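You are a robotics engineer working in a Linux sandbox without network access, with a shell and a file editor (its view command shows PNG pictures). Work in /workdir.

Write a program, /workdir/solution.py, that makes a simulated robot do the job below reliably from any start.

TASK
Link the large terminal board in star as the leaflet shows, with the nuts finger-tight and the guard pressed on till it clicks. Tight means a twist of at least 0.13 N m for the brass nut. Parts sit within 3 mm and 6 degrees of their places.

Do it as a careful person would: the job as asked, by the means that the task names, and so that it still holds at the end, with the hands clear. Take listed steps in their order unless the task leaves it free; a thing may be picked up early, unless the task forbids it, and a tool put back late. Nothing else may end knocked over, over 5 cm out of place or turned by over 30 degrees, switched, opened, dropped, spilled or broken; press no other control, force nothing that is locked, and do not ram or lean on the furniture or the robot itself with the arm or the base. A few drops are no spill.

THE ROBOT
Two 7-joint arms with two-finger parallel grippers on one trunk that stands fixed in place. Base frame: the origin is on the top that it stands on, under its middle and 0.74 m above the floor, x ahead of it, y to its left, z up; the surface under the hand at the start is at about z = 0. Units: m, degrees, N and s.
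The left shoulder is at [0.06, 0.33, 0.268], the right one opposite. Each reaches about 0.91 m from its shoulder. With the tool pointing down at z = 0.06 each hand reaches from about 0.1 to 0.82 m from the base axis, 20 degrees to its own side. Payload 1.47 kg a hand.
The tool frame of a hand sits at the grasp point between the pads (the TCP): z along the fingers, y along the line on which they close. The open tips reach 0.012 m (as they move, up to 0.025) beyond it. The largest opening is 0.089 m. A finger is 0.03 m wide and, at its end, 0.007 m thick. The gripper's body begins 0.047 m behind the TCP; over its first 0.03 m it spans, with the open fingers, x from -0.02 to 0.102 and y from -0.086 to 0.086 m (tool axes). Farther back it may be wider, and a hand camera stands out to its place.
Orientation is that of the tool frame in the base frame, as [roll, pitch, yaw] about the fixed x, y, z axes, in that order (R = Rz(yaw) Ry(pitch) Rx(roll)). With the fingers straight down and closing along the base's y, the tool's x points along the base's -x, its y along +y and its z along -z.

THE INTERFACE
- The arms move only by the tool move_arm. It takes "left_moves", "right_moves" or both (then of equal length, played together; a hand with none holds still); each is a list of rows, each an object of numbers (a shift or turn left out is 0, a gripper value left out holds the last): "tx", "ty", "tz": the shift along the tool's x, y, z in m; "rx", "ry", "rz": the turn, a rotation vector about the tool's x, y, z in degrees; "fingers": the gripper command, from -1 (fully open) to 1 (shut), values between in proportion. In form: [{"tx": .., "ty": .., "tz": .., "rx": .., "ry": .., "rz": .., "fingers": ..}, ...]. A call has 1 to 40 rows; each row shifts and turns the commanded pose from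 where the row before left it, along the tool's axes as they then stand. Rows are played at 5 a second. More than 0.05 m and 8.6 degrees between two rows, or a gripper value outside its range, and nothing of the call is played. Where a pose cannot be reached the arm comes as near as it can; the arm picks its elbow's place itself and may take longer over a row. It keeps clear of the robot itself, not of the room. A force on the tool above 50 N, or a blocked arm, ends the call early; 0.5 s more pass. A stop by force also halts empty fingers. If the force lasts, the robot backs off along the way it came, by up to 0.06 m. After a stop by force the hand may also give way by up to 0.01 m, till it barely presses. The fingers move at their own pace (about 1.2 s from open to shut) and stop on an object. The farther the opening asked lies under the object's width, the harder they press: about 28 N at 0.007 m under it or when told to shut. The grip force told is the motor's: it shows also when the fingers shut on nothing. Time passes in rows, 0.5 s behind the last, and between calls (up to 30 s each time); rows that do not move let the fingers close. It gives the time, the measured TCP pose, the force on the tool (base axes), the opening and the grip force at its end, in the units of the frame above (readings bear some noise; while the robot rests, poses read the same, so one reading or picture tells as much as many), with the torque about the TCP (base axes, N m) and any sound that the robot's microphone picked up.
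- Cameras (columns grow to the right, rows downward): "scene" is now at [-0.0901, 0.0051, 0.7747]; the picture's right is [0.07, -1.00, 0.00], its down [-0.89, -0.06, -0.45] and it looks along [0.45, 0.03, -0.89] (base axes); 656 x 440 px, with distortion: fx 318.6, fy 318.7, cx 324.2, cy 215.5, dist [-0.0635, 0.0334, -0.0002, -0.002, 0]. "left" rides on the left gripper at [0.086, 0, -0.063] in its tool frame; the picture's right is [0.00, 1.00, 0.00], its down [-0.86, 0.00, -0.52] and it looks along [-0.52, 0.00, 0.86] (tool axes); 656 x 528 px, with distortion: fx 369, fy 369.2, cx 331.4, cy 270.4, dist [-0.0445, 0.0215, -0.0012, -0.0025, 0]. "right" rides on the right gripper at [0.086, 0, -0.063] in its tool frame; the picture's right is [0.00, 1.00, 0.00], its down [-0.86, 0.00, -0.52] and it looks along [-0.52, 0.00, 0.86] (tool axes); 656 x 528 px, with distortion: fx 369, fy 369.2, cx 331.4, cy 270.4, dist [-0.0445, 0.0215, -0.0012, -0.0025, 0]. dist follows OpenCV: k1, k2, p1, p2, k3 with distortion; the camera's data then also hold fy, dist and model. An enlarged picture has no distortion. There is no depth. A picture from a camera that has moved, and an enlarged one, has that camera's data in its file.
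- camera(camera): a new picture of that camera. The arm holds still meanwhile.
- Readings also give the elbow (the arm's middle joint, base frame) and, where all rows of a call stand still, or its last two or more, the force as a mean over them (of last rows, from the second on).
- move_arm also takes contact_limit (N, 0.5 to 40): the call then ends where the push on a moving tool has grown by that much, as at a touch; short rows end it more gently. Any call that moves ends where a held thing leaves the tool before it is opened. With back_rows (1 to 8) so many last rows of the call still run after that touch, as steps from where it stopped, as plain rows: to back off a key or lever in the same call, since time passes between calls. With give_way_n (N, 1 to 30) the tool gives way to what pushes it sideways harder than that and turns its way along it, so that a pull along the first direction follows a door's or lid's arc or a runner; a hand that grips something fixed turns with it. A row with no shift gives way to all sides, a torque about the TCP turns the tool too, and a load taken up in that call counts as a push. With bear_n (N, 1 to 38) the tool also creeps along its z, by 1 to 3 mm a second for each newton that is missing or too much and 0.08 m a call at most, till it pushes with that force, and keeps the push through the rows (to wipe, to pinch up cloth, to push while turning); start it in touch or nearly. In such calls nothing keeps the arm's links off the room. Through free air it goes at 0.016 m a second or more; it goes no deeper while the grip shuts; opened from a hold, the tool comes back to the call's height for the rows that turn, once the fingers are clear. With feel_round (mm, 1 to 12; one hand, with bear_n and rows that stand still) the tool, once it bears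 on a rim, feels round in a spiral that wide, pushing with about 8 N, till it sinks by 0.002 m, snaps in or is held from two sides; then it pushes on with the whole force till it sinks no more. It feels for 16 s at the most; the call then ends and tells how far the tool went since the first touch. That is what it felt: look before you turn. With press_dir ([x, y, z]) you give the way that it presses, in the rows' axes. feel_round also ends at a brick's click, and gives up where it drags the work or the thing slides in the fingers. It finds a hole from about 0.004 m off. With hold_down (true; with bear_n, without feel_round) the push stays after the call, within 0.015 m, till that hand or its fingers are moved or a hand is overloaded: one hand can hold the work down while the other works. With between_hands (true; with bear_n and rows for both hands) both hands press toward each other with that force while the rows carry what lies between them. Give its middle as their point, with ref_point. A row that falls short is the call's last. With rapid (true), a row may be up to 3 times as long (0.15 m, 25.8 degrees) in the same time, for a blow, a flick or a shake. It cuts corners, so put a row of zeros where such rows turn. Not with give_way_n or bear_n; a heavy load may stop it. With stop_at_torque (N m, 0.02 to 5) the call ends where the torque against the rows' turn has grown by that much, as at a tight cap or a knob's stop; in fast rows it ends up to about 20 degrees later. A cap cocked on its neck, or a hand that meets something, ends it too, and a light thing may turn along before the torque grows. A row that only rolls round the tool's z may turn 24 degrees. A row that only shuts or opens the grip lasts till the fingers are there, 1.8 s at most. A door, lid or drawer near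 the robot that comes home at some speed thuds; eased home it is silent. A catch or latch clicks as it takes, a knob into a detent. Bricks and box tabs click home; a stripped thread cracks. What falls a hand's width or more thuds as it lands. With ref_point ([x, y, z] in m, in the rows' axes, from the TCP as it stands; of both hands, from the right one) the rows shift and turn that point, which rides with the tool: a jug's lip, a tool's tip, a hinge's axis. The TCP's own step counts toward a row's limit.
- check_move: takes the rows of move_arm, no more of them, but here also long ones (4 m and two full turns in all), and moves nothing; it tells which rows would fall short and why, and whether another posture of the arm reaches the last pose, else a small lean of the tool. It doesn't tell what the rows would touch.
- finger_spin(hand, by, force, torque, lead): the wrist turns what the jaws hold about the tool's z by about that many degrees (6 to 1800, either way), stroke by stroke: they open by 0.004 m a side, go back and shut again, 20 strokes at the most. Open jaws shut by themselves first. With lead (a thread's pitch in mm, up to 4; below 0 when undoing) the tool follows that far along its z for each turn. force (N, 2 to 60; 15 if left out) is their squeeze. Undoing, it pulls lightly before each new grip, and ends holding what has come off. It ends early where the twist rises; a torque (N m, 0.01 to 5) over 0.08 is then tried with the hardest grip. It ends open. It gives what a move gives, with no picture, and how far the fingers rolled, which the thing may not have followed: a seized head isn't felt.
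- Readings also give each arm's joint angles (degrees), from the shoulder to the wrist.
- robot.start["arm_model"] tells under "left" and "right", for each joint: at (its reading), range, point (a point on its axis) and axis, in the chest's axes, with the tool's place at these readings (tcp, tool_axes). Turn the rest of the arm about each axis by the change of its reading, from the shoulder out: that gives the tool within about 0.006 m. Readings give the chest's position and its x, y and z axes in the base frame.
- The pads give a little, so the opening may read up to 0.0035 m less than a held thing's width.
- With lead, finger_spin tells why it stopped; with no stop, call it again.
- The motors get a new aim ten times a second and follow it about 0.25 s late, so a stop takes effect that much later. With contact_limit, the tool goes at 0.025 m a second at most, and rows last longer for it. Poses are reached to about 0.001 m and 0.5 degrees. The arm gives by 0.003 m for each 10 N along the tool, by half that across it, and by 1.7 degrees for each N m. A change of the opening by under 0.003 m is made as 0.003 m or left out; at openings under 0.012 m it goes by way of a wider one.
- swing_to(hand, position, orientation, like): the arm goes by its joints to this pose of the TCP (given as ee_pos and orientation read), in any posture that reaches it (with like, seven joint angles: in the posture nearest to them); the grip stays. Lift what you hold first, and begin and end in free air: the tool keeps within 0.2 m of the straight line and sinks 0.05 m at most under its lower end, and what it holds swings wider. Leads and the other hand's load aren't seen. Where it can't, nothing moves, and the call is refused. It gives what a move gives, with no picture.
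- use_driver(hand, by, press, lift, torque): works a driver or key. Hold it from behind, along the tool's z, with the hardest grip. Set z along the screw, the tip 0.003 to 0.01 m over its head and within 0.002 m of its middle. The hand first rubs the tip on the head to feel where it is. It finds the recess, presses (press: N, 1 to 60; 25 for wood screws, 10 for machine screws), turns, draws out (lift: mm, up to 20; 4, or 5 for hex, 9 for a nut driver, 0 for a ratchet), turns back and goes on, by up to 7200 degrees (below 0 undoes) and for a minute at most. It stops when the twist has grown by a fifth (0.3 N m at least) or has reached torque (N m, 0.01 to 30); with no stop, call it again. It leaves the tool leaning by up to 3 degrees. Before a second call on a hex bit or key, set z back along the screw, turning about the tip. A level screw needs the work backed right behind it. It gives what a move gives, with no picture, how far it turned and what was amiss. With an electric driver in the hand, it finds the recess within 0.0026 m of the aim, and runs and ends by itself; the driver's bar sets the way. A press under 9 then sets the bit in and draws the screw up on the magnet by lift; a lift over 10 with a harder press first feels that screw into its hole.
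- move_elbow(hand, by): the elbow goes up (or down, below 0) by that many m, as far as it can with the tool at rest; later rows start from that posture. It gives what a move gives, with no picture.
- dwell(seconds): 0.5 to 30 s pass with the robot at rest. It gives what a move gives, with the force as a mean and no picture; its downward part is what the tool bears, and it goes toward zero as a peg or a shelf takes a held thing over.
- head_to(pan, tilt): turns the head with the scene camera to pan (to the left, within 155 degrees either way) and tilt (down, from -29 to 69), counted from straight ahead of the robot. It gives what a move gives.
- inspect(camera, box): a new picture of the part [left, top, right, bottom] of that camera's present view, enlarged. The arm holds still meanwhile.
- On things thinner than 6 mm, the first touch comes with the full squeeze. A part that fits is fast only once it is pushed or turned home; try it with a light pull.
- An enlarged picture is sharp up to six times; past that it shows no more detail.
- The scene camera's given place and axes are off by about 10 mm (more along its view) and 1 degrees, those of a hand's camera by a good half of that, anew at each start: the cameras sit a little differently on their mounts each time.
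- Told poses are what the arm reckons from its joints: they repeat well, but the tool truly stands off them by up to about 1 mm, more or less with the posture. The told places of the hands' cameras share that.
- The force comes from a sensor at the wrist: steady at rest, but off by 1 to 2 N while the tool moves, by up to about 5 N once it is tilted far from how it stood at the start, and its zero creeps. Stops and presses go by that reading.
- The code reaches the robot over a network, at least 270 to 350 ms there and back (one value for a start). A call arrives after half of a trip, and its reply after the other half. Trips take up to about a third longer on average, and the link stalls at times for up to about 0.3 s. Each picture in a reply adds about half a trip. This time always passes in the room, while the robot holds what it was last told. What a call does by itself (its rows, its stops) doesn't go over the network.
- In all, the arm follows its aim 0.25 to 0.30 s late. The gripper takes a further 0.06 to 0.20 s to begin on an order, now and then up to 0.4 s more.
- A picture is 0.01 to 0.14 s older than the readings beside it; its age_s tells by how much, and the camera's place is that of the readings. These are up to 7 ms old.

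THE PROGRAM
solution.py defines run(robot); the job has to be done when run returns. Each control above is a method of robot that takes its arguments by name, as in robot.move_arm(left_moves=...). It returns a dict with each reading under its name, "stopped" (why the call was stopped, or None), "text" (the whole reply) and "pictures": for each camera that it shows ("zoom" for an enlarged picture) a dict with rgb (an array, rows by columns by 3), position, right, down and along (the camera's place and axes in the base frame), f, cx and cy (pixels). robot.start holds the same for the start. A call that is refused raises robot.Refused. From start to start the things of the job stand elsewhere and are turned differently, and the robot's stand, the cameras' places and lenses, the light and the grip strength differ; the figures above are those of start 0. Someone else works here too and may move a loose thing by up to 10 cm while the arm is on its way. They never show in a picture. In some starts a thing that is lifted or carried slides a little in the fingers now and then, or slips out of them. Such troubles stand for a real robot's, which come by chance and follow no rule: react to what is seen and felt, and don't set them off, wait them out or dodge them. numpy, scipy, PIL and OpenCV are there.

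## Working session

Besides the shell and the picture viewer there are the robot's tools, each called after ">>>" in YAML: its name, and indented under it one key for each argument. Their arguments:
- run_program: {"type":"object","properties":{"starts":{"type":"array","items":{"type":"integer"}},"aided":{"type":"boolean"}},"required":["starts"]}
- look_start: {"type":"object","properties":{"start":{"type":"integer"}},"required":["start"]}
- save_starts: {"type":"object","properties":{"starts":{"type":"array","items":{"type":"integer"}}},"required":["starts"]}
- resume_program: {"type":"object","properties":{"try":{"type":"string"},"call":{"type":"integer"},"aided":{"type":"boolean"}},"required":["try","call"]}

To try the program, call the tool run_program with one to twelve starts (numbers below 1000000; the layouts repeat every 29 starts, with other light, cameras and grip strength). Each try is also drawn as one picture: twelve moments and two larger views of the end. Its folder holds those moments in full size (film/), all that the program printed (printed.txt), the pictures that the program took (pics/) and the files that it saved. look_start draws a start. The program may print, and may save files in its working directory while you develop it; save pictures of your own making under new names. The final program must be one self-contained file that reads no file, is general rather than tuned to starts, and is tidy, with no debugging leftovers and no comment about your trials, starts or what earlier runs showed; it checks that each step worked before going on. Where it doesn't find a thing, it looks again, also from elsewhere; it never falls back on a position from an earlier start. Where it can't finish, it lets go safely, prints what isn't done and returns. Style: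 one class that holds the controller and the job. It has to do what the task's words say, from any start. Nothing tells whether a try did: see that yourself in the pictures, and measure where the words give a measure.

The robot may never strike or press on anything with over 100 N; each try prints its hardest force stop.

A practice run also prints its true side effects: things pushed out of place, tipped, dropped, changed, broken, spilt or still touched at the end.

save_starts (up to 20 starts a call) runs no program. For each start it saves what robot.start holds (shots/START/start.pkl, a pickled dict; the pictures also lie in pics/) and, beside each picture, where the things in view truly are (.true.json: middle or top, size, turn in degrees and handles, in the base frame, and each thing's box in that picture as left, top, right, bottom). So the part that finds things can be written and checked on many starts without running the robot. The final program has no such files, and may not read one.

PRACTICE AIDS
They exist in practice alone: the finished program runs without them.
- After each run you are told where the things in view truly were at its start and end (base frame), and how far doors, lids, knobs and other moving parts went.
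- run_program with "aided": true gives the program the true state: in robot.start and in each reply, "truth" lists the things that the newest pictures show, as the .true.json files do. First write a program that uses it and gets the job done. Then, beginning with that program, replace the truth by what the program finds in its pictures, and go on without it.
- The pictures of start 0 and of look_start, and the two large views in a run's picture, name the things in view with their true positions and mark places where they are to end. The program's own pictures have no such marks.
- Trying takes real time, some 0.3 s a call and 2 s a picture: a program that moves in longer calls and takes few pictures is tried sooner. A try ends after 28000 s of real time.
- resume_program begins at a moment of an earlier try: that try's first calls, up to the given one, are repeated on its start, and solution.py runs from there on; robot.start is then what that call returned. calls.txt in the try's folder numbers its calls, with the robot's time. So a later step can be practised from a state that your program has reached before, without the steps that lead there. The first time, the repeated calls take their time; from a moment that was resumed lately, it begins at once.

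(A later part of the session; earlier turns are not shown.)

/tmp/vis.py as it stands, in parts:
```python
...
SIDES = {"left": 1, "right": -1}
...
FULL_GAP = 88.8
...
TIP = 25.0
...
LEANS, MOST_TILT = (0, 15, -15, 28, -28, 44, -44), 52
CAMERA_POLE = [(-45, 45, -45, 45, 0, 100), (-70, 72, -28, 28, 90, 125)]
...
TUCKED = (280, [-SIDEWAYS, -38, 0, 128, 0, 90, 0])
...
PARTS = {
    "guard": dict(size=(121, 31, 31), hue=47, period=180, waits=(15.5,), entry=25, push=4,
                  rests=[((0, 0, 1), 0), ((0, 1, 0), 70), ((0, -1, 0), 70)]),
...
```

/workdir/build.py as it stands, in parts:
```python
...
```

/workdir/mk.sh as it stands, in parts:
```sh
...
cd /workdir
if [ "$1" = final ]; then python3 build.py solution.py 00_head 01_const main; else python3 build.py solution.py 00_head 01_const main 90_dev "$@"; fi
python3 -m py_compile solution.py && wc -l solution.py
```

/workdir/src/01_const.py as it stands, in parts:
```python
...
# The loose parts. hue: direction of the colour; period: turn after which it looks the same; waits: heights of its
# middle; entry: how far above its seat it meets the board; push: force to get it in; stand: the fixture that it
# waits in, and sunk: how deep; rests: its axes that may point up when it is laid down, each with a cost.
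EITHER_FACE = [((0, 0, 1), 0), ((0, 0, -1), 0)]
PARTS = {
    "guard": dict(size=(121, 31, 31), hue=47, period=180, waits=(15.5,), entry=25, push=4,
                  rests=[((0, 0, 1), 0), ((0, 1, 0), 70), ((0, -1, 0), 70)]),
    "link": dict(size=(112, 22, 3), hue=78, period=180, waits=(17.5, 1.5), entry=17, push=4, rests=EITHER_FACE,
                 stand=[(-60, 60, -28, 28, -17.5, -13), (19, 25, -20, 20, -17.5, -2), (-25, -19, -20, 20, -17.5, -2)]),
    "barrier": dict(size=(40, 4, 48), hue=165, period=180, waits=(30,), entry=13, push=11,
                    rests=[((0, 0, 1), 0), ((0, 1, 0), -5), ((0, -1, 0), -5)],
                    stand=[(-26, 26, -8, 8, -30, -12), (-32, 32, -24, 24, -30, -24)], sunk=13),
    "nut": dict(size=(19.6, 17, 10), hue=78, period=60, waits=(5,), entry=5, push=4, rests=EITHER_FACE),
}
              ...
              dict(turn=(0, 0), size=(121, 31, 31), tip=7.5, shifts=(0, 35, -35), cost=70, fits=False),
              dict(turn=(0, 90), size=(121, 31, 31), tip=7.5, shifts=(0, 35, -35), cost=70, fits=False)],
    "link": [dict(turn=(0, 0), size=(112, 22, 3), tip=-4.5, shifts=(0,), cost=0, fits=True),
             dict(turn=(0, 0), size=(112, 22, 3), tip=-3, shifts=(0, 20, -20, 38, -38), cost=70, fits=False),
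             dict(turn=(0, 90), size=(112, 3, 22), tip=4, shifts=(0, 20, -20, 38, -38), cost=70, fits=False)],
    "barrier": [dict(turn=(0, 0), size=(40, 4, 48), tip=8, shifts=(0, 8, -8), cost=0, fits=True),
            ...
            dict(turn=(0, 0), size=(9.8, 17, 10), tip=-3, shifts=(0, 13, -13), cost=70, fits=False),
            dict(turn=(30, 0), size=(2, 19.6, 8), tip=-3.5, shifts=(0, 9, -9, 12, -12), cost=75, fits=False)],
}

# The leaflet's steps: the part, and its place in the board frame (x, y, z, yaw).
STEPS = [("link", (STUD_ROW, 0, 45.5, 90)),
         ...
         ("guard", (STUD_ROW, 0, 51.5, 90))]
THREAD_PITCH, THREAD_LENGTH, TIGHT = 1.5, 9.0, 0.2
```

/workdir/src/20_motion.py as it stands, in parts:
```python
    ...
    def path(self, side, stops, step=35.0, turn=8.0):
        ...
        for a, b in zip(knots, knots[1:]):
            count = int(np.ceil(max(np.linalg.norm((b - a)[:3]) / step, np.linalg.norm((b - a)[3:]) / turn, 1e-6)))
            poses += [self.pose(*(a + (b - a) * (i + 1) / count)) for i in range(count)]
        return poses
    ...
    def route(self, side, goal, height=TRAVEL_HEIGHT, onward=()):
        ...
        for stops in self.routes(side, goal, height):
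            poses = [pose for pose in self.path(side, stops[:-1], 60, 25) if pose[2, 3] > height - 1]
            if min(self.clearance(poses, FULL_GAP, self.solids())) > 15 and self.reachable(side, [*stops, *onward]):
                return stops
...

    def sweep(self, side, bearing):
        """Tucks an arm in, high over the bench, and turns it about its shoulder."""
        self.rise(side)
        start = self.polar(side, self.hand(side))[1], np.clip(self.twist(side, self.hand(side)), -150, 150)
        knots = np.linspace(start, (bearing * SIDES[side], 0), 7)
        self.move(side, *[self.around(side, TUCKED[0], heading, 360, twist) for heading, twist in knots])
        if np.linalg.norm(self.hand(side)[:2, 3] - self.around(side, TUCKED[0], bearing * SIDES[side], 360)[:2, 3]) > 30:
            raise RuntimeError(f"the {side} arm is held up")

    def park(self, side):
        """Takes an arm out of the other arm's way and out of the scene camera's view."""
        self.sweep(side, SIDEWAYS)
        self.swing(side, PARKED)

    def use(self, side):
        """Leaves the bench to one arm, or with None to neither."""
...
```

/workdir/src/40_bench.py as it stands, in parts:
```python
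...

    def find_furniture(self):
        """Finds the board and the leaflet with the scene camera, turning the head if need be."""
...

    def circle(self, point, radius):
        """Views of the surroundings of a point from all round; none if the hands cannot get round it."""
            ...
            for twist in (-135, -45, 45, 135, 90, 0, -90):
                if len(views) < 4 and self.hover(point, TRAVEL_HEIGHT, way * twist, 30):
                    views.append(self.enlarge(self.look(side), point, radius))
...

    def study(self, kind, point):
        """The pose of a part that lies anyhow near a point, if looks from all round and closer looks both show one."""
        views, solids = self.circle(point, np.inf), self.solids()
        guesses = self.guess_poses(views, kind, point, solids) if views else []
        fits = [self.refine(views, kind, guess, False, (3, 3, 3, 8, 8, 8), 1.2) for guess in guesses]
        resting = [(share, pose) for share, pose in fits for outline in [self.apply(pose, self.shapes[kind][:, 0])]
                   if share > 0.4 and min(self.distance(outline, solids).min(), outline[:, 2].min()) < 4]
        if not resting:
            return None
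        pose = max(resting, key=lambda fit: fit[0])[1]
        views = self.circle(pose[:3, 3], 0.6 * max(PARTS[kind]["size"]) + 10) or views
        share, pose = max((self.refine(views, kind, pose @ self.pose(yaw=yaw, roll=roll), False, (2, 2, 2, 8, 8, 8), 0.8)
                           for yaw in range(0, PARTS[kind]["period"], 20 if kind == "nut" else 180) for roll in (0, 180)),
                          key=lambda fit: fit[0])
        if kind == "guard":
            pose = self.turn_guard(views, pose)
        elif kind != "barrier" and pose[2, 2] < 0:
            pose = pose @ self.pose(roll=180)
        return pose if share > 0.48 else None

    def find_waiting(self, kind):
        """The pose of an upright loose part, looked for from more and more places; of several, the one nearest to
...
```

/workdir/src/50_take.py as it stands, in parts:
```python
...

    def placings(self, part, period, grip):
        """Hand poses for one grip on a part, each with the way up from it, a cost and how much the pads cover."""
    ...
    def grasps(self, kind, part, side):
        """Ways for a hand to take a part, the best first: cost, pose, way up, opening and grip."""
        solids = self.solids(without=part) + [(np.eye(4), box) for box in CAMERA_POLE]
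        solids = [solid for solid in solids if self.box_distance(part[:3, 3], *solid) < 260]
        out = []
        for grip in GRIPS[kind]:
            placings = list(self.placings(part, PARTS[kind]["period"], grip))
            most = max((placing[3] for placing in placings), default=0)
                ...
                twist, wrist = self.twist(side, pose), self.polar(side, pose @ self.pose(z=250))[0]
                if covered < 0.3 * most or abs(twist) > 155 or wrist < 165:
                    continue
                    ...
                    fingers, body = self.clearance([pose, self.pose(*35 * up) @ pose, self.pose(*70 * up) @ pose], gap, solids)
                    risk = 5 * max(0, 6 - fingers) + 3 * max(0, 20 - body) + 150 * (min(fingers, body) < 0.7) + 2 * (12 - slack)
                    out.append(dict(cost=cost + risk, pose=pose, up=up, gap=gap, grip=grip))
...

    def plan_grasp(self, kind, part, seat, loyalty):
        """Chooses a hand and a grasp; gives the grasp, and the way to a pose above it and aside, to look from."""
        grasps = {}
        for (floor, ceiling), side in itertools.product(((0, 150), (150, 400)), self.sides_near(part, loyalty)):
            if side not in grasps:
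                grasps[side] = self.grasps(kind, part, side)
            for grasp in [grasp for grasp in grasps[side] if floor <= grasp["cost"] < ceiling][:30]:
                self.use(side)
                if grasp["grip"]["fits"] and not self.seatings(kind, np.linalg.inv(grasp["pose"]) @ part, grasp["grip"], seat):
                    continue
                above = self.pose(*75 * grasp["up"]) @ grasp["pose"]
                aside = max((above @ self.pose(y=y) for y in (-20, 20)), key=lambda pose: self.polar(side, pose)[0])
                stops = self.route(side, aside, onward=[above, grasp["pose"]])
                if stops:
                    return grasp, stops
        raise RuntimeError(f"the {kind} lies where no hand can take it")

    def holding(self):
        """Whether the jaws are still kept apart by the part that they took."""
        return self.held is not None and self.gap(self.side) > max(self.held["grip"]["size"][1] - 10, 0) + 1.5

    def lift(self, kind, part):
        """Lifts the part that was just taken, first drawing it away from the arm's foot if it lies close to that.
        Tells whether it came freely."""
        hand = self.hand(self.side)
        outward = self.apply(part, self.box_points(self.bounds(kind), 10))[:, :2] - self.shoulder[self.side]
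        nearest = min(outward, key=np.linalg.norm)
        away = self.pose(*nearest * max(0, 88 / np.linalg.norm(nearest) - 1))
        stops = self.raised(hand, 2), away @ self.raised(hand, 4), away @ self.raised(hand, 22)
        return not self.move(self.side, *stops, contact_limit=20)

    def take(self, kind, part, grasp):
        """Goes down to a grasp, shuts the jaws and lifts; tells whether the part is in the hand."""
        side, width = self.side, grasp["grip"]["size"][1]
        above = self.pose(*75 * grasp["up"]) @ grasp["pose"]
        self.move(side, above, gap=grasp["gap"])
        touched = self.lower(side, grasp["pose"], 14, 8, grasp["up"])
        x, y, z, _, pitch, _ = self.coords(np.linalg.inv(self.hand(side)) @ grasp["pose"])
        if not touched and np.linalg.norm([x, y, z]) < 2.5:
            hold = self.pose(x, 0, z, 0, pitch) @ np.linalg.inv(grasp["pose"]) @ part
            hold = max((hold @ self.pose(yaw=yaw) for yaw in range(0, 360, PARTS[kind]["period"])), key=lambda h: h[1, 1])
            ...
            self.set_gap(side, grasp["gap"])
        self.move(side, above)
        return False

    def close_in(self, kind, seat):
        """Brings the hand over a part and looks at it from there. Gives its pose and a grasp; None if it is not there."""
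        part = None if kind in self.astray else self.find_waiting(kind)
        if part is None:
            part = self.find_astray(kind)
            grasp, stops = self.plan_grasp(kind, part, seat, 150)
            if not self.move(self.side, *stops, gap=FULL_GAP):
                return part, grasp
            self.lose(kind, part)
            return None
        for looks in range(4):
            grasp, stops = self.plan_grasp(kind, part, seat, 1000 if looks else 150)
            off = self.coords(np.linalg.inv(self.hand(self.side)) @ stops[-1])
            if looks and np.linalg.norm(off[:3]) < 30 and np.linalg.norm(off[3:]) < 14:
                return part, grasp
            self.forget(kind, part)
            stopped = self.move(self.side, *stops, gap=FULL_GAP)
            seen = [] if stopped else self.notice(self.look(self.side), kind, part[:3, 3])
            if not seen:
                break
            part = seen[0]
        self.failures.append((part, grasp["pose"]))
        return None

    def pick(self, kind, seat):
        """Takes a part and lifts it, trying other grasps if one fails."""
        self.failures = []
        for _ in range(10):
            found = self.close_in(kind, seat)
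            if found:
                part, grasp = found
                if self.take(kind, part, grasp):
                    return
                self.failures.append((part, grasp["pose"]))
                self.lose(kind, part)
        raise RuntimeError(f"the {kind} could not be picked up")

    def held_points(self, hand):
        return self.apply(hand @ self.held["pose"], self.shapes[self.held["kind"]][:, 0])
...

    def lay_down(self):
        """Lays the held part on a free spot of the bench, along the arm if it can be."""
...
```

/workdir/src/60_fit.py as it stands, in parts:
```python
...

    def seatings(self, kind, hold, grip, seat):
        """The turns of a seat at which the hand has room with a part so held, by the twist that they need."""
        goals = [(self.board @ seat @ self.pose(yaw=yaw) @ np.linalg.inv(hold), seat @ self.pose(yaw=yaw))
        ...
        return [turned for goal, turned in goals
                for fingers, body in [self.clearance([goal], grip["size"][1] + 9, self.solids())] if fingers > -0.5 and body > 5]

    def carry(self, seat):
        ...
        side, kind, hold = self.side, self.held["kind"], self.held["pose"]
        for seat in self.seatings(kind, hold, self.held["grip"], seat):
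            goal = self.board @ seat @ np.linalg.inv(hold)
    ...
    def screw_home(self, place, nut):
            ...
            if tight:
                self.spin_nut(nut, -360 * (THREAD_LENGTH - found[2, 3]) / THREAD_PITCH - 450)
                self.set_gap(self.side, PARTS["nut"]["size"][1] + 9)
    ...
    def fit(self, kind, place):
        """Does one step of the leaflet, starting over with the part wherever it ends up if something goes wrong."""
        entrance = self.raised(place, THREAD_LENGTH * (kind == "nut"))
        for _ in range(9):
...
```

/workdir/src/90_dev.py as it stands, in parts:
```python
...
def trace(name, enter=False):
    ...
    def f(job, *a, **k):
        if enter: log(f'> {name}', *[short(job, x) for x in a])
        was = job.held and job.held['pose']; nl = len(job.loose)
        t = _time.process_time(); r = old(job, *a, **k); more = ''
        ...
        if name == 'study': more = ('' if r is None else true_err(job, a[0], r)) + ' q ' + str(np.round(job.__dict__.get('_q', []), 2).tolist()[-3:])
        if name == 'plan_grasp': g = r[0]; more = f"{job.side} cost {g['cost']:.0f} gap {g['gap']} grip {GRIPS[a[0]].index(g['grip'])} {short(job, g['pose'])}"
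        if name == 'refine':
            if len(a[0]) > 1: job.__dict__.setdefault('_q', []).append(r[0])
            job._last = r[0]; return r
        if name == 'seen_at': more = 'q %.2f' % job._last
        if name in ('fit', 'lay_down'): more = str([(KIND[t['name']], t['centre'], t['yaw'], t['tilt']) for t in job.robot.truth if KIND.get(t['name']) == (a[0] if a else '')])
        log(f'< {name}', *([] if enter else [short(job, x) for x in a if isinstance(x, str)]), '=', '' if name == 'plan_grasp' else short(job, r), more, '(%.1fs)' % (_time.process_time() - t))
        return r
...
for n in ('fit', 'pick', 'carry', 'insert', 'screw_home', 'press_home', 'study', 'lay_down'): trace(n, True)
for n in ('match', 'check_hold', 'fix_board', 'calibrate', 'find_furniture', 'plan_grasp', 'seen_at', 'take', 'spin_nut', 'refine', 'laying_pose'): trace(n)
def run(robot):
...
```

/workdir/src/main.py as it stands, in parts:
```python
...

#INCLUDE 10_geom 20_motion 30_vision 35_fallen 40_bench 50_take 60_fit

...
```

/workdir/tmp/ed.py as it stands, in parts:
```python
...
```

```bash
cd /workdir; python3 - <<'E'
exec(open('/workdir/tmp/ed.py').read())
C='01_const'
sub(C,'''middle; entry: how far above its seat it meets the board; push: force to get it in; stand: the fixture that it
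# waits in, and sunk: how deep; rests: its axes that may point up when it is laid down, each with a cost.''',
'''middle; release: how far above its place it is let go, and entry: how far above that it meets the board; push: force
# to get it in; stand: the fixture that it waits in, and sunk: how deep; rests: its axes that may point up when it is
# laid down, each with a cost.''')
sub(C,'waits=(15.5,), entry=25','waits=(15.5,), release=0, entry=25')
sub(C,'waits=(17.5, 1.5), entry=17','waits=(17.5, 1.5), release=5, entry=12')
sub(C,'waits=(30,), entry=13','waits=(30,), release=0, entry=13')
sub(C,'waits=(5,), entry=5','waits=(5,), release=9, entry=5')
sub(C,'(-60, 60, -28, 28, -17.5, -13)','(-60, 60, -28, 28, -17.5, -11.5)')
sub(C,'tip=-4.5, shifts=(0,)','tip=-8.5, shifts=(0,)')
sub(C,'size=(2, 19.6, 8), tip=-3.5','size=(5, 19.6, 8), tip=-6')
sub(C,'THREAD_PITCH, THREAD_LENGTH, TIGHT = 1.5, 9.0, 0.2','THREAD_PITCH, TIGHT = 1.5, 0.2')
sub(C,'''# The leaflet's steps''','''CRAMPED = 150  # cost from which a grasp counts as hemmed in

# The leaflet's steps''')
sub(C,'''fits=False)],
}

CRAMPED''','''fits=False)],
}
CRAMPED''')

M='20_motion'
sub(M,'''            count = int(np.ceil(max(np.linalg.norm((b - a)[:3]) / step, np.linalg.norm((b - a)[3:]) / turn, 1e-6)))
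''','''            yaw, pitch, roll = np.abs(b - a)[3:]
            count = int(np.ceil(max(np.linalg.norm((b - a)[:3]) / step, np.hypot(yaw + roll, pitch) / turn, 1e-6)))
''')
sub(M,'''            poses = [pose for pose in self.path(side, stops[:-1], 60, 25) if pose[2, 3] > height - 1]
''','''            level = min(stop[2, 3] for stop in stops[:-1])
            poses = [pose for pose in self.path(side, stops[:-1], 60, 25) if pose[2, 3] > level - 1]
''')
redef(M,'sweep','''
    def sweep(self, side, bearing):
        """Tucks an arm in, high over the bench, and turns it about its shoulder. A cramped arm is first stretched."""
        for _ in range(3):
            self.rise(side)
            start = self.polar(side, self.hand(side))[1], np.clip(self.twist(side, self.hand(side)), -150, 150)
            knots = np.linspace(start, (bearing * SIDES[side], 0), 7)
            stops = [self.around(side, TUCKED[0], heading, 360, twist) for heading, twist in knots]
            self.move(side, *stops)
            if np.linalg.norm((self.hand(side) - stops[-1])[:3, 3]) < 30:
                return
            outward = self.hand(side)[:2, 3] - self.shoulder[side]
            self.move(side, self.pose(*60 * outward / np.linalg.norm(outward), 10) @ self.hand(side), contact_limit=10)
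        raise RuntimeError(f"the {side} arm is held up")
''')

redef('35_fallen','turn_guard','''
    def agreement(self, views, kind, pose):
        """The mean share of a part's edges that views show, each view being allowed its own small error."""
        return np.mean([self.refine([view], kind, pose, False, (0.7, 0.7, 0.7, 1, 1, 1), 0.6)[0] for view in views])

    def turn_guard(self, views, pose):
        """The guard's pose, rolled so that its open face is the bottom. Across that face the shade lightens in a step."""
        along, across = np.meshgrid(np.arange(-45, 46, 3), np.arange(-12, 12.1, 1.5))
        face = np.stack([along, across, np.full(along.shape, -15.5)], axis=-1)

        def openness(turned):
            steps, weights = [0.08 * turned[2, 2]], [0.01]
            for view in views:
                eye = (np.linalg.inv(turned) @ self.eye(view))[:3, 3]
                light = np.median(self.sample(view["features"][..., 2], self.project(view, self.apply(turned, face))), axis=1)
                steps.append(((light[:-2] - light[2:]) * np.sign(eye[1])).max())
                weights.append(max(0, -(eye[2] + 15.5) / np.linalg.norm(eye) - 0.15))
            return np.average(steps, weights=weights)

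        return max((pose @ self.pose(roll=roll) for roll in range(0, 360, 90)), key=openness)
''')

B='40_bench'
sub(B,'''    def find_furniture(''','''    def obstacles(self, part):
        """The solids in the surroundings of a part, with the foot of the robot's camera pole."""
        solids = self.solids(without=part) + [(np.eye(4), box) for box in CAMERA_POLE]
        return [solid for solid in solids if self.box_distance(part[:3, 3], *solid) < 260]

    def find_furniture(''')
sub(B,'''        solids = self.solids(without=part) + [(np.eye(4), box) for box in CAMERA_POLE]
        return [solid for solid in solids if self.box_distance(part[:3, 3], *solid) < 260]''','''        solids = self.solids(without=part) + [(np.eye(4), box) for box in CAMERA_POLE]
        return sorted(solids, key=lambda solid: self.box_distance(part[:3, 3], *solid))[:24] + self.furniture''')
sub(B,'def circle(self, point, radius):','def circle(self, point, radius, back=30):')
sub(B,'way * twist, 30)','way * twist, back)')
redef(B,'study','''
    def study(self, kind, point):
        """The pose of a part that lies anyhow near a point, if looks from all round and closer looks both show one."""
        views, solids, size = self.circle(point, np.inf), self.solids(), PARTS[kind]["size"]
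        guesses = self.guess_poses(views, kind, point, solids) if views else []
        fits = [self.refine(views, kind, guess, False, (3, 3, 3, 8, 8, 8), 1.2) for guess in guesses]
        resting = [(share, pose) for share, pose in fits for outline in [self.apply(pose, self.shapes[kind][:, 0])]
                   if min(self.distance(outline, solids).min(), outline[:, 2].min()) < 4]
        pose = max(resting, key=lambda fit: fit[0])[1] if resting else None
        if pose is None or self.agreement(views, kind, pose) < 0.45:
            return None
        views = self.circle(pose[:3, 3], 0.6 * max(size) + 10, 25 + min(size)) or views
        _, pose = max((self.refine(views, kind, pose @ self.pose(yaw=yaw, roll=roll), False, (2, 2, 2, 8, 8, 8), 0.8)
                       for yaw in range(0, PARTS[kind]["period"], 20 if kind == "nut" else 180) for roll in (0, 180)),
                      key=lambda fit: fit[0])
        if kind == "guard":
            pose = self.turn_guard(views, pose)
        elif kind != "barrier" and pose[2, 2] < 0:
            pose = pose @ self.pose(roll=180)
        return pose if self.agreement(views, kind, pose) > 0.56 else None
''')

T='50_take'
redef(T,'placings','''
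    def placings(self, kind, part, grip):
        """Hand poses for one grip on a part, each with the way up from it, a cost and how much the pads cover.
        The fingertips stay above the bench, or above whatever the part rests on."""
        length, width, height = grip["size"]
        tips = self.box_points((-15, 15, -width / 2 - 10, width / 2 + 10, -TIP, -TIP))
        underside = self.apply(part, self.shapes[kind][:, 0])[:, 2].min()
        for yaw, flip in itertools.product(range(0, 180, PARTS[kind]["period"]), (0, 180)):
            frame = part @ self.pose(yaw=yaw + grip["turn"][0], roll=grip["turn"][1])
            level = frame @ self.pose(pitch=np.degrees(np.arctan2(frame[2, 0], frame[2, 2]))) @ self.pose(yaw=flip)
            face = self.apply(frame, self.box_points((-length / 2, length / 2, 0, 0, -height / 2, height / 2), 0.9))
            for lean, shift in itertools.product(LEANS, grip["shifts"]) if self.tilt(level) < 40 else ():
                deepest = level @ self.pose(shift, 0, grip["tip"] + 15 * abs(np.sin(np.radians(lean))), 0, lean) @ self.pose(z=TIP)
                depth = self.apply(deepest, tips)[:, 2].min() - 0.6
                for lift in {max(0, floor - depth) for floor in (0, underside * (underside > 2))}:
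                    pose = self.pose(*level[:3, 2] * lift / level[2, 2]) @ deepest
                    pad = self.apply(np.linalg.inv(pose), face)
                    covered = ((np.abs(pad[:, 0]) < 15) & (pad[:, 2] > -TIP)).sum()
                    if covered and (not grip["fits"] or self.tilt(np.linalg.inv(part) @ pose) < MOST_TILT):
                        cost = grip["cost"] + abs(lean) + abs(shift) / 3 + 2 * lift + self.tilt(level) * (2 if grip["fits"] else 1)
                        yield pose, level[:3, 2], cost, covered
''')
sub(T,'''        solids = self.solids(without=part) + [(np.eye(4), box) for box in CAMERA_POLE]
        solids = [solid for solid in solids if self.box_distance(part[:3, 3], *solid) < 260]
        out = []
''','''        solids, out = self.obstacles(part), []
''')
sub(T,'self.placings(part, PARTS[kind]["period"], grip)','self.placings(kind, part, grip)')
sub(T,'covered < 0.3 * most','covered < 0.4 * most')
sub(T,'150 * (min(fingers, body) < 0.7)','CRAMPED * (min(fingers, body) < 0.7)')
redef(T,'plan_grasp','''
    def plan_grasp(self, kind, part, seat, loyalty):
        """Chooses a hand and a grasp, and adds to it the way to a pose above it and aside, to look from.
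        None if there is no grasp."""
        grasps = {}
        for (floor, ceiling), side in itertools.product(((0, CRAMPED), (CRAMPED, 400)), self.sides_near(part, loyalty)):
            if side not in grasps:
                grasps[side] = self.grasps(kind, part, side)
            for grasp in [grasp for grasp in grasps[side] if floor <= grasp["cost"] < ceiling][:30]:
                self.use(side)
                if grasp["grip"]["fits"] and not self.seatings(kind, np.linalg.inv(grasp["pose"]) @ part, grasp["grip"], seat, 0):
                    continue
                above = self.pose(*75 * grasp["up"]) @ grasp["pose"]
                aside = max((above @ self.pose(y=y) for y in (-20, 20)), key=lambda pose: self.polar(side, pose)[0])
                stops = self.route(side, aside, onward=[above, grasp["pose"]])
                if stops:
                    return dict(grasp, stops=stops, above=above)
        return None

    def drags(self, kind, part):
        """Ways to press on a low-lying part with the shut fingers and draw it into the open, the best first:
        cost, hand pose and shift."""
        solids, outline = self.obstacles(part), self.apply(part, self.shapes[kind][:, 0])
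        ways, stuck = [], min(0, self.distance(outline, solids).min())
        for heading in np.radians(np.arange(0, 360, 15) + self.coords(self.board)[3]) if outline[:, 2].min() < 12 else ():
            steps = [self.pose(length * np.cos(heading), length * np.sin(heading)) for length in (4, 10, 20, 32, 45)]
            room = [self.distance(self.apply(step, outline), solids).min() for step in steps]
            if min(room) > stuck - 0.7 and room[-1] > 5:
                ways.append((-min(room[-1], 30) - min(room[2], 15), steps))
        out, surface = [], self.apply(part, self.box_points(self.bounds(kind), 3))
        spots = self.apply(part, np.array(list(itertools.product((-0.33, 0, 0.33), repeat=3))) * PARTS[kind]["size"])
        for spot, yaw in itertools.product(np.unique(spots[:, :2] // 3, axis=0) * 3 + 1.5, range(0, 360, 90)):
            pose = self.pose(*spot, 0, self.coords(self.board)[3] + yaw)
            under = self.apply(np.linalg.inv(pose), surface)
            pose = self.raised(pose, under[(np.abs(under[:, :2]) < (15, 7)).all(axis=1), 2].max() + TIP - 1)
            if abs(self.twist(self.side, pose)) > 155 or self.polar(self.side, pose)[0] < 200:
                continue
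            for merit, steps in sorted(ways, key=lambda way: way[0])[:3]:
                fingers, body = self.clearance([pose, self.raised(pose, 35), *(step @ pose for step in steps[1:])], 0, solids)
                cost = merit + pose[2, 3] + np.linalg.norm(spot - part[:2, 3]) / 3 + 4 * max(0, 6 - fingers)
                cost += abs(self.twist(self.side, pose)) / 25 + 30 * sum(np.linalg.norm(pose - other) < 8 for _, other in self.failures)
                if fingers > 1 and body > 8:
                    out.append((cost, pose, steps[-1]))
        return sorted(out, key=lambda drag: drag[0])

    def drag(self, kind, part):
        """Draws a hemmed-in part into the open with the fingertips; tells whether there was a way to try it."""
        side = self.side
        for _, pose, shift in self.drags(kind, part)[:20]:
            stops = self.route(side, self.raised(pose, 60), onward=[pose, shift @ pose])
            if stops:
                if not self.move(side, *stops, gap=0) and self.lower(side, self.raised(pose, -8), 12, 3):
                    self.move(side, shift @ self.hand(side), step=3, bear_n=4)
                self.rise(side)
                self.failures.append((part, pose))
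                self.lose(kind, part)
                return True
        return False
''')
sub(T,'''        side, width = self.side, grasp["grip"]["size"][1]
        above = self.pose(*75 * grasp["up"]) @ grasp["pose"]
        self.move(side, above, gap=grasp["gap"])
''','''        side, width = self.side, grasp["grip"]["size"][1]
        if not self.poised(grasp) and self.move(side, *grasp["stops"], gap=FULL_GAP):
            return False
        self.move(side, grasp["above"], gap=grasp["gap"])
''')
sub(T,"        self.move(side, above)\n",'        self.move(side, grasp["above"])\n')
sub(T,'''    def take(''','''    def poised(self, grasp):
        """Whether the hand is about at the end of the way to a grasp."""
        off = self.coords(np.linalg.inv(self.hand(self.side)) @ grasp["stops"][-1])
        return np.linalg.norm(off[:3]) < 30 and np.linalg.norm(off[3:]) < 14

    def take(''')
redef(T,'close_in','''
    def close_in(self, kind, seat):
        """Finds a part and makes sure of its pose from close by. Gives the pose and a grasp, each None if there is none."""
        part = None if kind in self.astray else self.find_waiting(kind)
        if part is None:
            part = self.find_astray(kind)
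            return part, self.plan_grasp(kind, part, seat, 150)
        for looks in range(4):
            grasp = self.plan_grasp(kind, part, seat, 1000 if looks else 150)
            if grasp is None:
                self.lose(kind, part)
                return None, None
            if looks and self.poised(grasp):
                return part, grasp
            self.forget(kind, part)
            stopped = self.move(self.side, *grasp["stops"], gap=FULL_GAP)
            seen = [] if stopped else self.notice(self.look(self.side), kind, part[:3, 3])
            if not seen:
                break
            part = seen[0]
        self.failures.append((part, grasp["pose"]))
        return None, None

    def pick(self, kind, seat):
        """Takes a part and lifts it. One that is hemmed in is first drawn clear; if a grasp fails, others are tried."""
        self.failures = []
        for attempt in range(12):
            part, grasp = self.close_in(kind, seat)
            if part is None or (grasp is None or grasp["cost"] >= CRAMPED and attempt % 3 < 2) and self.drag(kind, part):
                continue
            if grasp:
                if self.take(kind, part, grasp):
                    return
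                self.failures.append((part, grasp["pose"]))
            self.lose(kind, part)
        raise RuntimeError(f"the {kind} could not be picked up")
''',upto='held_points')
redef(T,'lay_down','''
    def laying_route(self):
        """Stops that bring the held part over a free spot of the bench, along the arm if it can be, and the hand pose
        that lays it there; None if there is no such spot."""
        side, tilted = self.side, self.laying_pose()
        solids = self.solids() + [(np.eye(4), box) for box in CAMERA_POLE]
        spots = [self.around(side, distance, bearing, 0) for distance in (290, 350, 410, 470) for bearing in range(-90, 91, 10)]
        spots = [spot for spot in spots if spot[0, 3] > 110 and abs(spot[1, 3]) < 450 and self.distance(spot[:3, 3], solids) > 85]
        spots.sort(key=lambda spot: np.linalg.norm((spot - self.hand(side))[:2, 3]))
        heading = np.degrees(np.arctan2(*(tilted @ self.held["pose"])[1::-1, 0]))
        for yaws, spot in itertools.product(((0, 180), (45, -45, 135, -135), (90, -90)), spots[:10]):
            goals = [spot @ self.pose(yaw=yaw - heading) @ tilted for yaw in yaws]
            for goal in sorted(goals, key=lambda pose: abs(self.twist(side, pose))):
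                back = goal @ self.pose(z=45)
                if self.polar(side, goal @ self.pose(z=290))[0] > 250 and min(self.clearance([goal, back], 60, solids)) > 10:
                    stops = self.route(side, self.raised(goal, 45), self.carrying_height(goal), [goal, back])
                    if stops:
                        return stops, goal
        return None

    def lay_down(self):
        """Lays the held part on a free spot of the bench or, if none is in reach, on whatever is under it."""
        side, kind = self.side, self.held["kind"]
        stops, goal = self.laying_route() or ([self.hand(side)], self.raised(self.hand(side), TIP - self.hand(side)[2, 3]))
        if not self.move(side, *stops):
            self.lower(side, goal, 10, 3)
        self.lose(kind, self.hand(side) @ self.held["pose"])
        self.let_go()
        self.move(side, self.hand(side) @ self.pose(z=45), step=12)
''')
F='60_fit'
sub(F,'''    def seatings(self, kind, hold, grip, seat):
        """The turns of a seat at which the hand has room with a part so held, by the twist that they need."""''','''    def seatings(self, kind, hold, grip, seat, room):
        """The turns of a seat that leave the fingers some room with a part so held, by the twist that they need."""''')
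sub(F,'if fingers > -0.5 and body > 5]','if fingers > room and body > room + 5]')
sub(F,'self.held["grip"], seat):','self.held["grip"], seat, -3):')
sub(F,'-360 * (THREAD_LENGTH - found[2, 3])','-360 * (PARTS["nut"]["release"] - found[2, 3])')
sub(F,'THREAD_LENGTH * (kind == "nut")','PARTS[kind]["release"]')
D='90_dev'
sub(D,"""g = r[0]; more = f"{job.side} cost {g['cost']:.0f} gap {g['gap']} grip {GRIPS[a[0]].index(g['grip'])} {short(job, g['pose'])}\"""","""g = r; more = 'none' if g is None else f"{job.side} cost {g['cost']:.0f} gap {g['gap']} grip {GRIPS[a[0]].index(g['grip'])} {short(job, g['pose'])}\"""")
sub(D,"""            if len(a[0]) > 1: job.__dict__.setdefault('_q', []).append(r[0])
            job._last = r[0]; return r
""","""            job._last = r[0]; return r
        if name == 'agreement': job._q.append(r); return r
        if name == 'drags': log('< drags', len(r), *([('%.0f' % r[0][0]), short(job, r[0][1]), r[0][2][:2, 3]] if r else [])); return r
""")
sub(D,"        was = job.held and","        if name == 'study': job._q = []\n        was = job.held and")
sub(D,"'refine', 'laying_pose')","'refine', 'laying_pose', 'agreement', 'drags')")
E
./mk.sh 91_quick; sed -n '/def obstacles/,/^$/p' src/40_bench.py
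```

```text
1439 solution.py
    def obstacles(self, part):
        """The solids in the surroundings of a part, with the foot of the robot's camera pole."""
        solids = self.solids(without=part) + [(np.eye(4), box) for box in CAMERA_POLE]
        return sorted(solids, key=lambda solid: self.box_distance(part[:3, 3], *solid))[:24] + self.furniture
```

```bash
cd /workdir; python3 - <<'E'
exec(open('/workdir/tmp/ed.py').read())
sub('40_bench','''        return sorted(solids, key=lambda solid: self.box_distance(part[:3, 3], *solid))[:24] + self.furniture''','''        return [solid for solid in solids if self.box_distance(part[:3, 3], *solid) < 260]''')
E
cat > src/93_resume.py <<'E'
def _fit(job, kind, place, old=StarLinker.fit):
    n = len(job.fitted)
    if n < SKIP: job.fitted.append((kind, place)); return
    if n >= UPTO: raise RuntimeError('dev end')
    if n == SKIP and LOST: next(job.overviews()); job.loose = [p for p in job.loose if p[0] != kind or np.linalg.norm(p[1][:2, 3] - LOST[:2]) > 40]; job.astray[kind] = np.array(LOST, float)
    old(job, kind, place)
StarLinker.fit = _fit
E
echo "SKIP, UPTO, LOST = 0, 1, None" > src/94_par.py; ./mk.sh 91_quick 93_resume 94_par; grep -n "left the tool" runs/017_start37/calls.txt | head -2 | cut -c1-200; sed -n 82,90p runs/017_start37/calls.txt | cut -c1-150
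```

```text
1447 solution.py
82 177.3 s camera
83 177.8 s inspect
84 178.4 s check_move
85 182.0 s move_arm
86 182.4 s camera
87 182.9 s inspect
88 183.4 s check_move
89 187.1 s move_arm
90 187.4 s camera
```

```bash
cd /workdir; sed -n 64,69p runs/017_start37/calls.txt; grep -B2 DROPPED runs/017_start33/log.txt | cut -c1-80; grep -B2 "DROPPED nut" runs/017_start3{1,9}/log.txt | cut -c1-110; grep -B2 "DROPPED guard" runs/017_start34/log.txt | cut -c1-80
```

```text
64 140.3 s check_move
65 141.9 s move_arm
66 143.4 s move_arm
67 145.1 s move_arm
68 145.4 s check_move
69 150.8 s move_arm
  #69 t149 move_arm l [18]  [364.2 -11.  110.   90.2  -0.1   0.1] F [-0.2  0.2 -
  #70 t151 move_arm l [1]  [364.3 -10.7 110.   90.2   0.    0.1] F [-0.2  0.  -0
DROPPED link 16
runs/017_start31/log.txt-  #128 t258 move_arm l [5]  [238.  -13.3 113.1 119.6   0.3  -0. ] F [ 0.2 -0.3  0.5] 
runs/017_start31/log.txt-  #129 t260 move_arm l [1]  [238.1 -12.9 112.8 119.6   0.5   0. ] F [-0.1 -0.4  0. ] 
runs/017_start31/log.txt:DROPPED nut 3
--
runs/017_start39/log.txt-  #199 t383 move_arm l [4]  [317.8 146.1 111.2 -93.7  -0.3   0. ] F [-0.3  0.1  0. ] 
runs/017_start39/log.txt-  #200 t385 move_arm l [1]  [318.  146.3 111.5 -93.6  -0.3   0. ] F [ 0.   0.2 -0.2] 
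runs/017_start39/log.txt:DROPPED nut 2
  #585 t1068 move_arm r [8]  [ 228.9  -68.3  146.8 -149.2    0.2   -0.1] F [0.  
  #586 t1069 move_arm r [1]  [ 228.9  -68.8  146.5 -149.3    0.3   -0.1] F [-0.1
DROPPED guard 6
```

>>> resume_program:
  try: "017_start37"
  call: 67
  aided: true

```text
start 37: the program ran to its end; ended at 608 s after 212 calls; force stops 0; side effects: none; picture: runs/018_start37/film.png
truly, at the start (base frame, m): star link middle [0.34, 0.162, 0.018], turned 1.0 degrees; phase barrier middle [0.295, -0.252, 0.03], turned -90.0 degrees; phase barrier middle [0.295, -0.308, 0.03], turned -90.0 degrees; brass nut middle [0.233, 0.039, 0.005], turned 88.0 degrees; brass nut middle [0.344, 0.287, 0.005], turned -90.0 degrees; brass nut middle [0.202, -0.038, 0.005], turned 117.0 degrees; finger guard middle [0.176, -0.279, 0.016], turned -175.0 degrees; leaflet middle [0.699, -0.029, 0.133], turned -90.0 degrees
truly, at the end (base frame, m): star link middle [0.348, 0.172, 0.018], turned 24.0 degrees; phase barrier middle [0.295, -0.252, 0.03], turned -90.0 degrees; phase barrier middle [0.295, -0.308, 0.03], turned -90.0 degrees; brass nut middle [0.233, 0.039, 0.005], turned 88.0 degrees; brass nut middle [0.344, 0.287, 0.005], turned -90.0 degrees; brass nut middle [0.202, -0.038, 0.005], turned 117.0 degrees; finger guard middle [0.176, -0.279, 0.016], turned -175.0 degrees
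Stopped: no link is to be seen.
Not fitted: link, nut, nut, nut, barrier, barrier, guard.
t 608.0 calls 212 astray ['link']
```

```bash
cd /workdir; grep -nE '^(<|>) ' runs/018_start37/log.txt | grep -vE 'fix_board|calibrate' | cut -c1-200 | head -50
```

```text
6:< find_furniture = None board [368. -48.   0.   0.   0.   0.] mount  (2.0s)
32:> fit link [22.5  0.  45.5 90.   0.   0. ]
33:> pick link [22.5  0.  50.5 90.   0.   0. ]
40:< match guard = [0.67, [ 174.8 -278.7   15.5    5.     0.     0. ]] err [-1.2  0.3 -0.5] yaw -0.0 tilt 0 (0.2s)
42:< match link = [0.91, [348.3 173.   17.5  24.2   0.    0. ]] err [ 0.3  1.  -0.5] yaw 0.2 tilt 0 (0.5s)
44:< match barrier = [0.90, [ 293.4 -307.7   30.    -0.6    0.     0. ]] err [-1.6  0.3  0. ] yaw -0.6 tilt 0 (0.2s)
46:< match barrier = [0.93, [ 293.5 -251.6   30.    -0.7    0.     0. ]] err [-1.5  0.4  0. ] yaw -0.7 tilt 0 (0.2s)
48:< match nut = [0.83, [344.8 288.1   5.   29.4   0.    0. ]] err [0.8 1.1 0. ] yaw -0.6 tilt 0 (0.1s)
50:< match nut = [0.79, [232.9  40.1   5.   26.5   0.    0. ]] err [-0.1  1.1  0. ] yaw -1.5 tilt 0 (0.1s)
52:< match nut = [0.10, [362.2 140.    5.   58.1   0.    0. ]] err [  18.2 -147.     0. ] yaw 28.1 tilt 0 (0.1s)
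54:< match nut = [0.01, [  0.3 617.7   5.   -8.1   0.    0. ]] err [-343.7  330.7    0. ] yaw 21.9 tilt 0 (0.1s)
56:< match nut = [0.06, [329.3 161.2   5.   25.1   0.    0. ]] err [ -14.7 -125.8    0. ] yaw -4.9 tilt 0 (0.1s)
58:< match nut = [0.06, [411.5 614.9   5.   53.4   0.    0. ]] err [ 67.5 327.9   0. ] yaw 23.4 tilt 0 (0.1s)
61:< plan_grasp link =  left cost 17 gap 34 grip 0 [ 348.3  173.    34.  -155.8    0.     0. ] (0.6s)
64:< match link = [0.33, [346.3 176.2  17.5  18.    0.    0. ]] err [-1.7  4.2 -0.5] yaw -6.0 tilt 0 (0.5s)
65:< match link = [0.35, [344.5 184.3  17.5   7.4   0.    0. ]] err [-3.5 12.3 -0.5] yaw -16.6 tilt 0 (0.5s)
67:< match link = [0.22, [211.8  -6.6   1.5  63.7   0.    0. ]] err [-136.2 -178.6  -16.5] yaw 39.7 tilt 0 (0.5s)
74:< match guard = [0.69, [ 174.9 -278.5   15.5    5.     0.     0. ]] err [-1.1  0.5 -0.5] yaw -0.0 tilt 0 (0.2s)
76:< match link = [0.92, [348.5 173.1  17.5  24.2   0.    0. ]] err [ 0.5  1.1 -0.5] yaw 0.2 tilt 0 (0.5s)
78:< match barrier = [0.90, [ 293.4 -307.3   30.    -0.6    0.     0. ]] err [-1.6  0.7  0. ] yaw -0.6 tilt 0 (0.2s)
80:< match barrier = [0.94, [ 293.6 -251.3   30.    -0.6    0.     0. ]] err [-1.4  0.7  0. ] yaw -0.6 tilt 0 (0.2s)
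82:< match nut = [0.85, [344.9 288.2   5.   29.8   0.    0. ]] err [0.9 1.2 0. ] yaw -0.2 tilt 0 (0.1s)
84:< match nut = [0.81, [233.1  40.2   5.   27.3   0.    0. ]] err [0.1 1.2 0. ] yaw -0.7 tilt 0 (0.2s)
86:< match nut = [0.06, [329.5 161.3   5.   25.3   0.    0. ]] err [ -14.5 -125.7    0. ] yaw -4.7 tilt 0 (0.2s)
88:< match nut = [0.08, [360.8 140.2   5.   57.1   0.    0. ]] err [  16.8 -146.8    0. ] yaw 27.1 tilt 0 (0.1s)
90:< match nut = [0.01, [ -6.6 617.7   5.   59.9   0.    0. ]] err [-350.6  330.7    0. ] yaw 29.9 tilt 0 (0.1s)
92:< match nut = [0.06, [406.  614.6   5.   30.    0.    0. ]] err [ 62.  327.6   0. ] yaw 0.0 tilt 0 (0.1s)
98:< match link = [0.82, [347.6 172.2  17.5  24.4   0.    0. ]] err [-0.4  0.2 -0.5] yaw 0.4 tilt 0 (0.5s)
102:< match link = [0.68, [348.  171.8  17.5  24.5   0.    0. ]] err [-0.  -0.2 -0.5] yaw 0.5 tilt 0 (0.5s)
108:< match link = [0.84, [347.9 172.3  17.5  24.4   0.    0. ]] err [-0.1  0.3 -0.5] yaw 0.4 tilt 0 (0.5s)
112:< match link = [0.84, [348.2 172.2  17.5  24.4   0.    0. ]] err [ 0.2  0.2 -0.5] yaw 0.4 tilt 0 (0.5s)
125:< match link = [0.92, [348.5 172.7  17.5  24.2   0.    0. ]] err [ 0.5  0.7 -0.5] yaw 0.2 tilt 0 (0.4s)
129:< match link = [0.77, [348.  172.5  17.5  24.3   0.    0. ]] err [-0.   0.5 -0.5] yaw 0.3 tilt 0 (0.4s)
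133:< match link = [0.91, [347.6 172.4  17.5  24.2   0.    0. ]] err [-0.4  0.4 -0.5] yaw 0.2 tilt 0 (0.5s)
134:> study link [359.2 -49.3   0. ]
143:< study = None  q [0.38] (9.9s)
150:< match guard = [0.68, [ 174.9 -278.5   15.5    5.     0.     0. ]] err [-1.1  0.5 -0.5] yaw -0.0 tilt 0 (0.2s)
152:< match barrier = [0.89, [ 293.4 -307.3   30.    -0.6    0.     0. ]] err [-1.6  0.7  0. ] yaw -0.6 tilt 0 (0.2s)
154:< match barrier = [0.92, [ 293.6 -251.3   30.    -0.6    0.     0. ]] err [-1.4  0.7  0. ] yaw -0.6 tilt 0 (0.2s)
156:< match nut = [0.85, [344.9 288.3   5.   29.8   0.    0. ]] err [0.9 1.3 0. ] yaw -0.2 tilt 0 (0.2s)
158:< match nut = [0.80, [233.1  40.2   5.   27.    0.    0. ]] err [0.1 1.2 0. ] yaw -1.0 tilt 0 (0.1s)
160:< match nut = [0.06, [329.5 161.3   5.   84.5   0.    0. ]] err [ -14.5 -125.7    0. ] yaw -5.5 tilt 0 (0.2s)
162:< match nut = [0.63, [201.  -37.    5.   56.7   0.    0. ]] err [-1.  1. -0.] yaw -0.3 tilt 0 (0.2s)
163:> study link [359.4  10.7   0. ]
174:< study = None  q [0.36] (10.2s)
175:> study link [ 359.  -109.3    0. ]
188:< study = None  q [0.4] (10.1s)
```

```bash
cd /workdir; sed -n 61,68p runs/018_start37/log.txt | cut -c1-150; ls runs/018_start37/pics/*.png | xargs -n1 basename | sed -n 20,30p | tr '\n' ' '
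```

```text
< plan_grasp link =  left cost 17 gap 34 grip 0 [ 348.3  173.    34.  -155.8    0.     0. ] (0.6s)
  #55 t264 move_arm l [10]  [ 357.2  154.7  109.4 -155.7    0.     0.1] F [ 0.   0.1 -0.4] g88.8 
  #56 camera {'camera': 'left'}
< match link = [0.33, [346.3 176.2  17.5  18.    0.    0. ]] err [-1.7  4.2 -0.5] yaw -6.0 tilt 0 (0.5s)
< match link = [0.35, [344.5 184.3  17.5   7.4   0.    0. ]] err [-3.5 12.3 -0.5] yaw -16.6 tilt 0 (0.5s)
  #57 inspect {'camera': 'left', 'box': [293, 248, 640, 528]}
< match link = [0.22, [211.8  -6.6   1.5  63.7   0.    0. ]] err [-136.2 -178.6  -16.5] yaw 39.7 tilt 0 (0.5s)
  #58 t268 move_arm l [2]  [ 357.2  154.8  149.9 -155.7    0.2    0.2] F [ 0.1  0.7 -0.2] g88.8 
146_zoom.png 147_zoom.png 153_left.png 154_zoom.png 159_scene.png 160_zoom.png 161_zoom.png 162_zoom.png 163_zoom.png 164_zoom.png 165_zoom.png 
```

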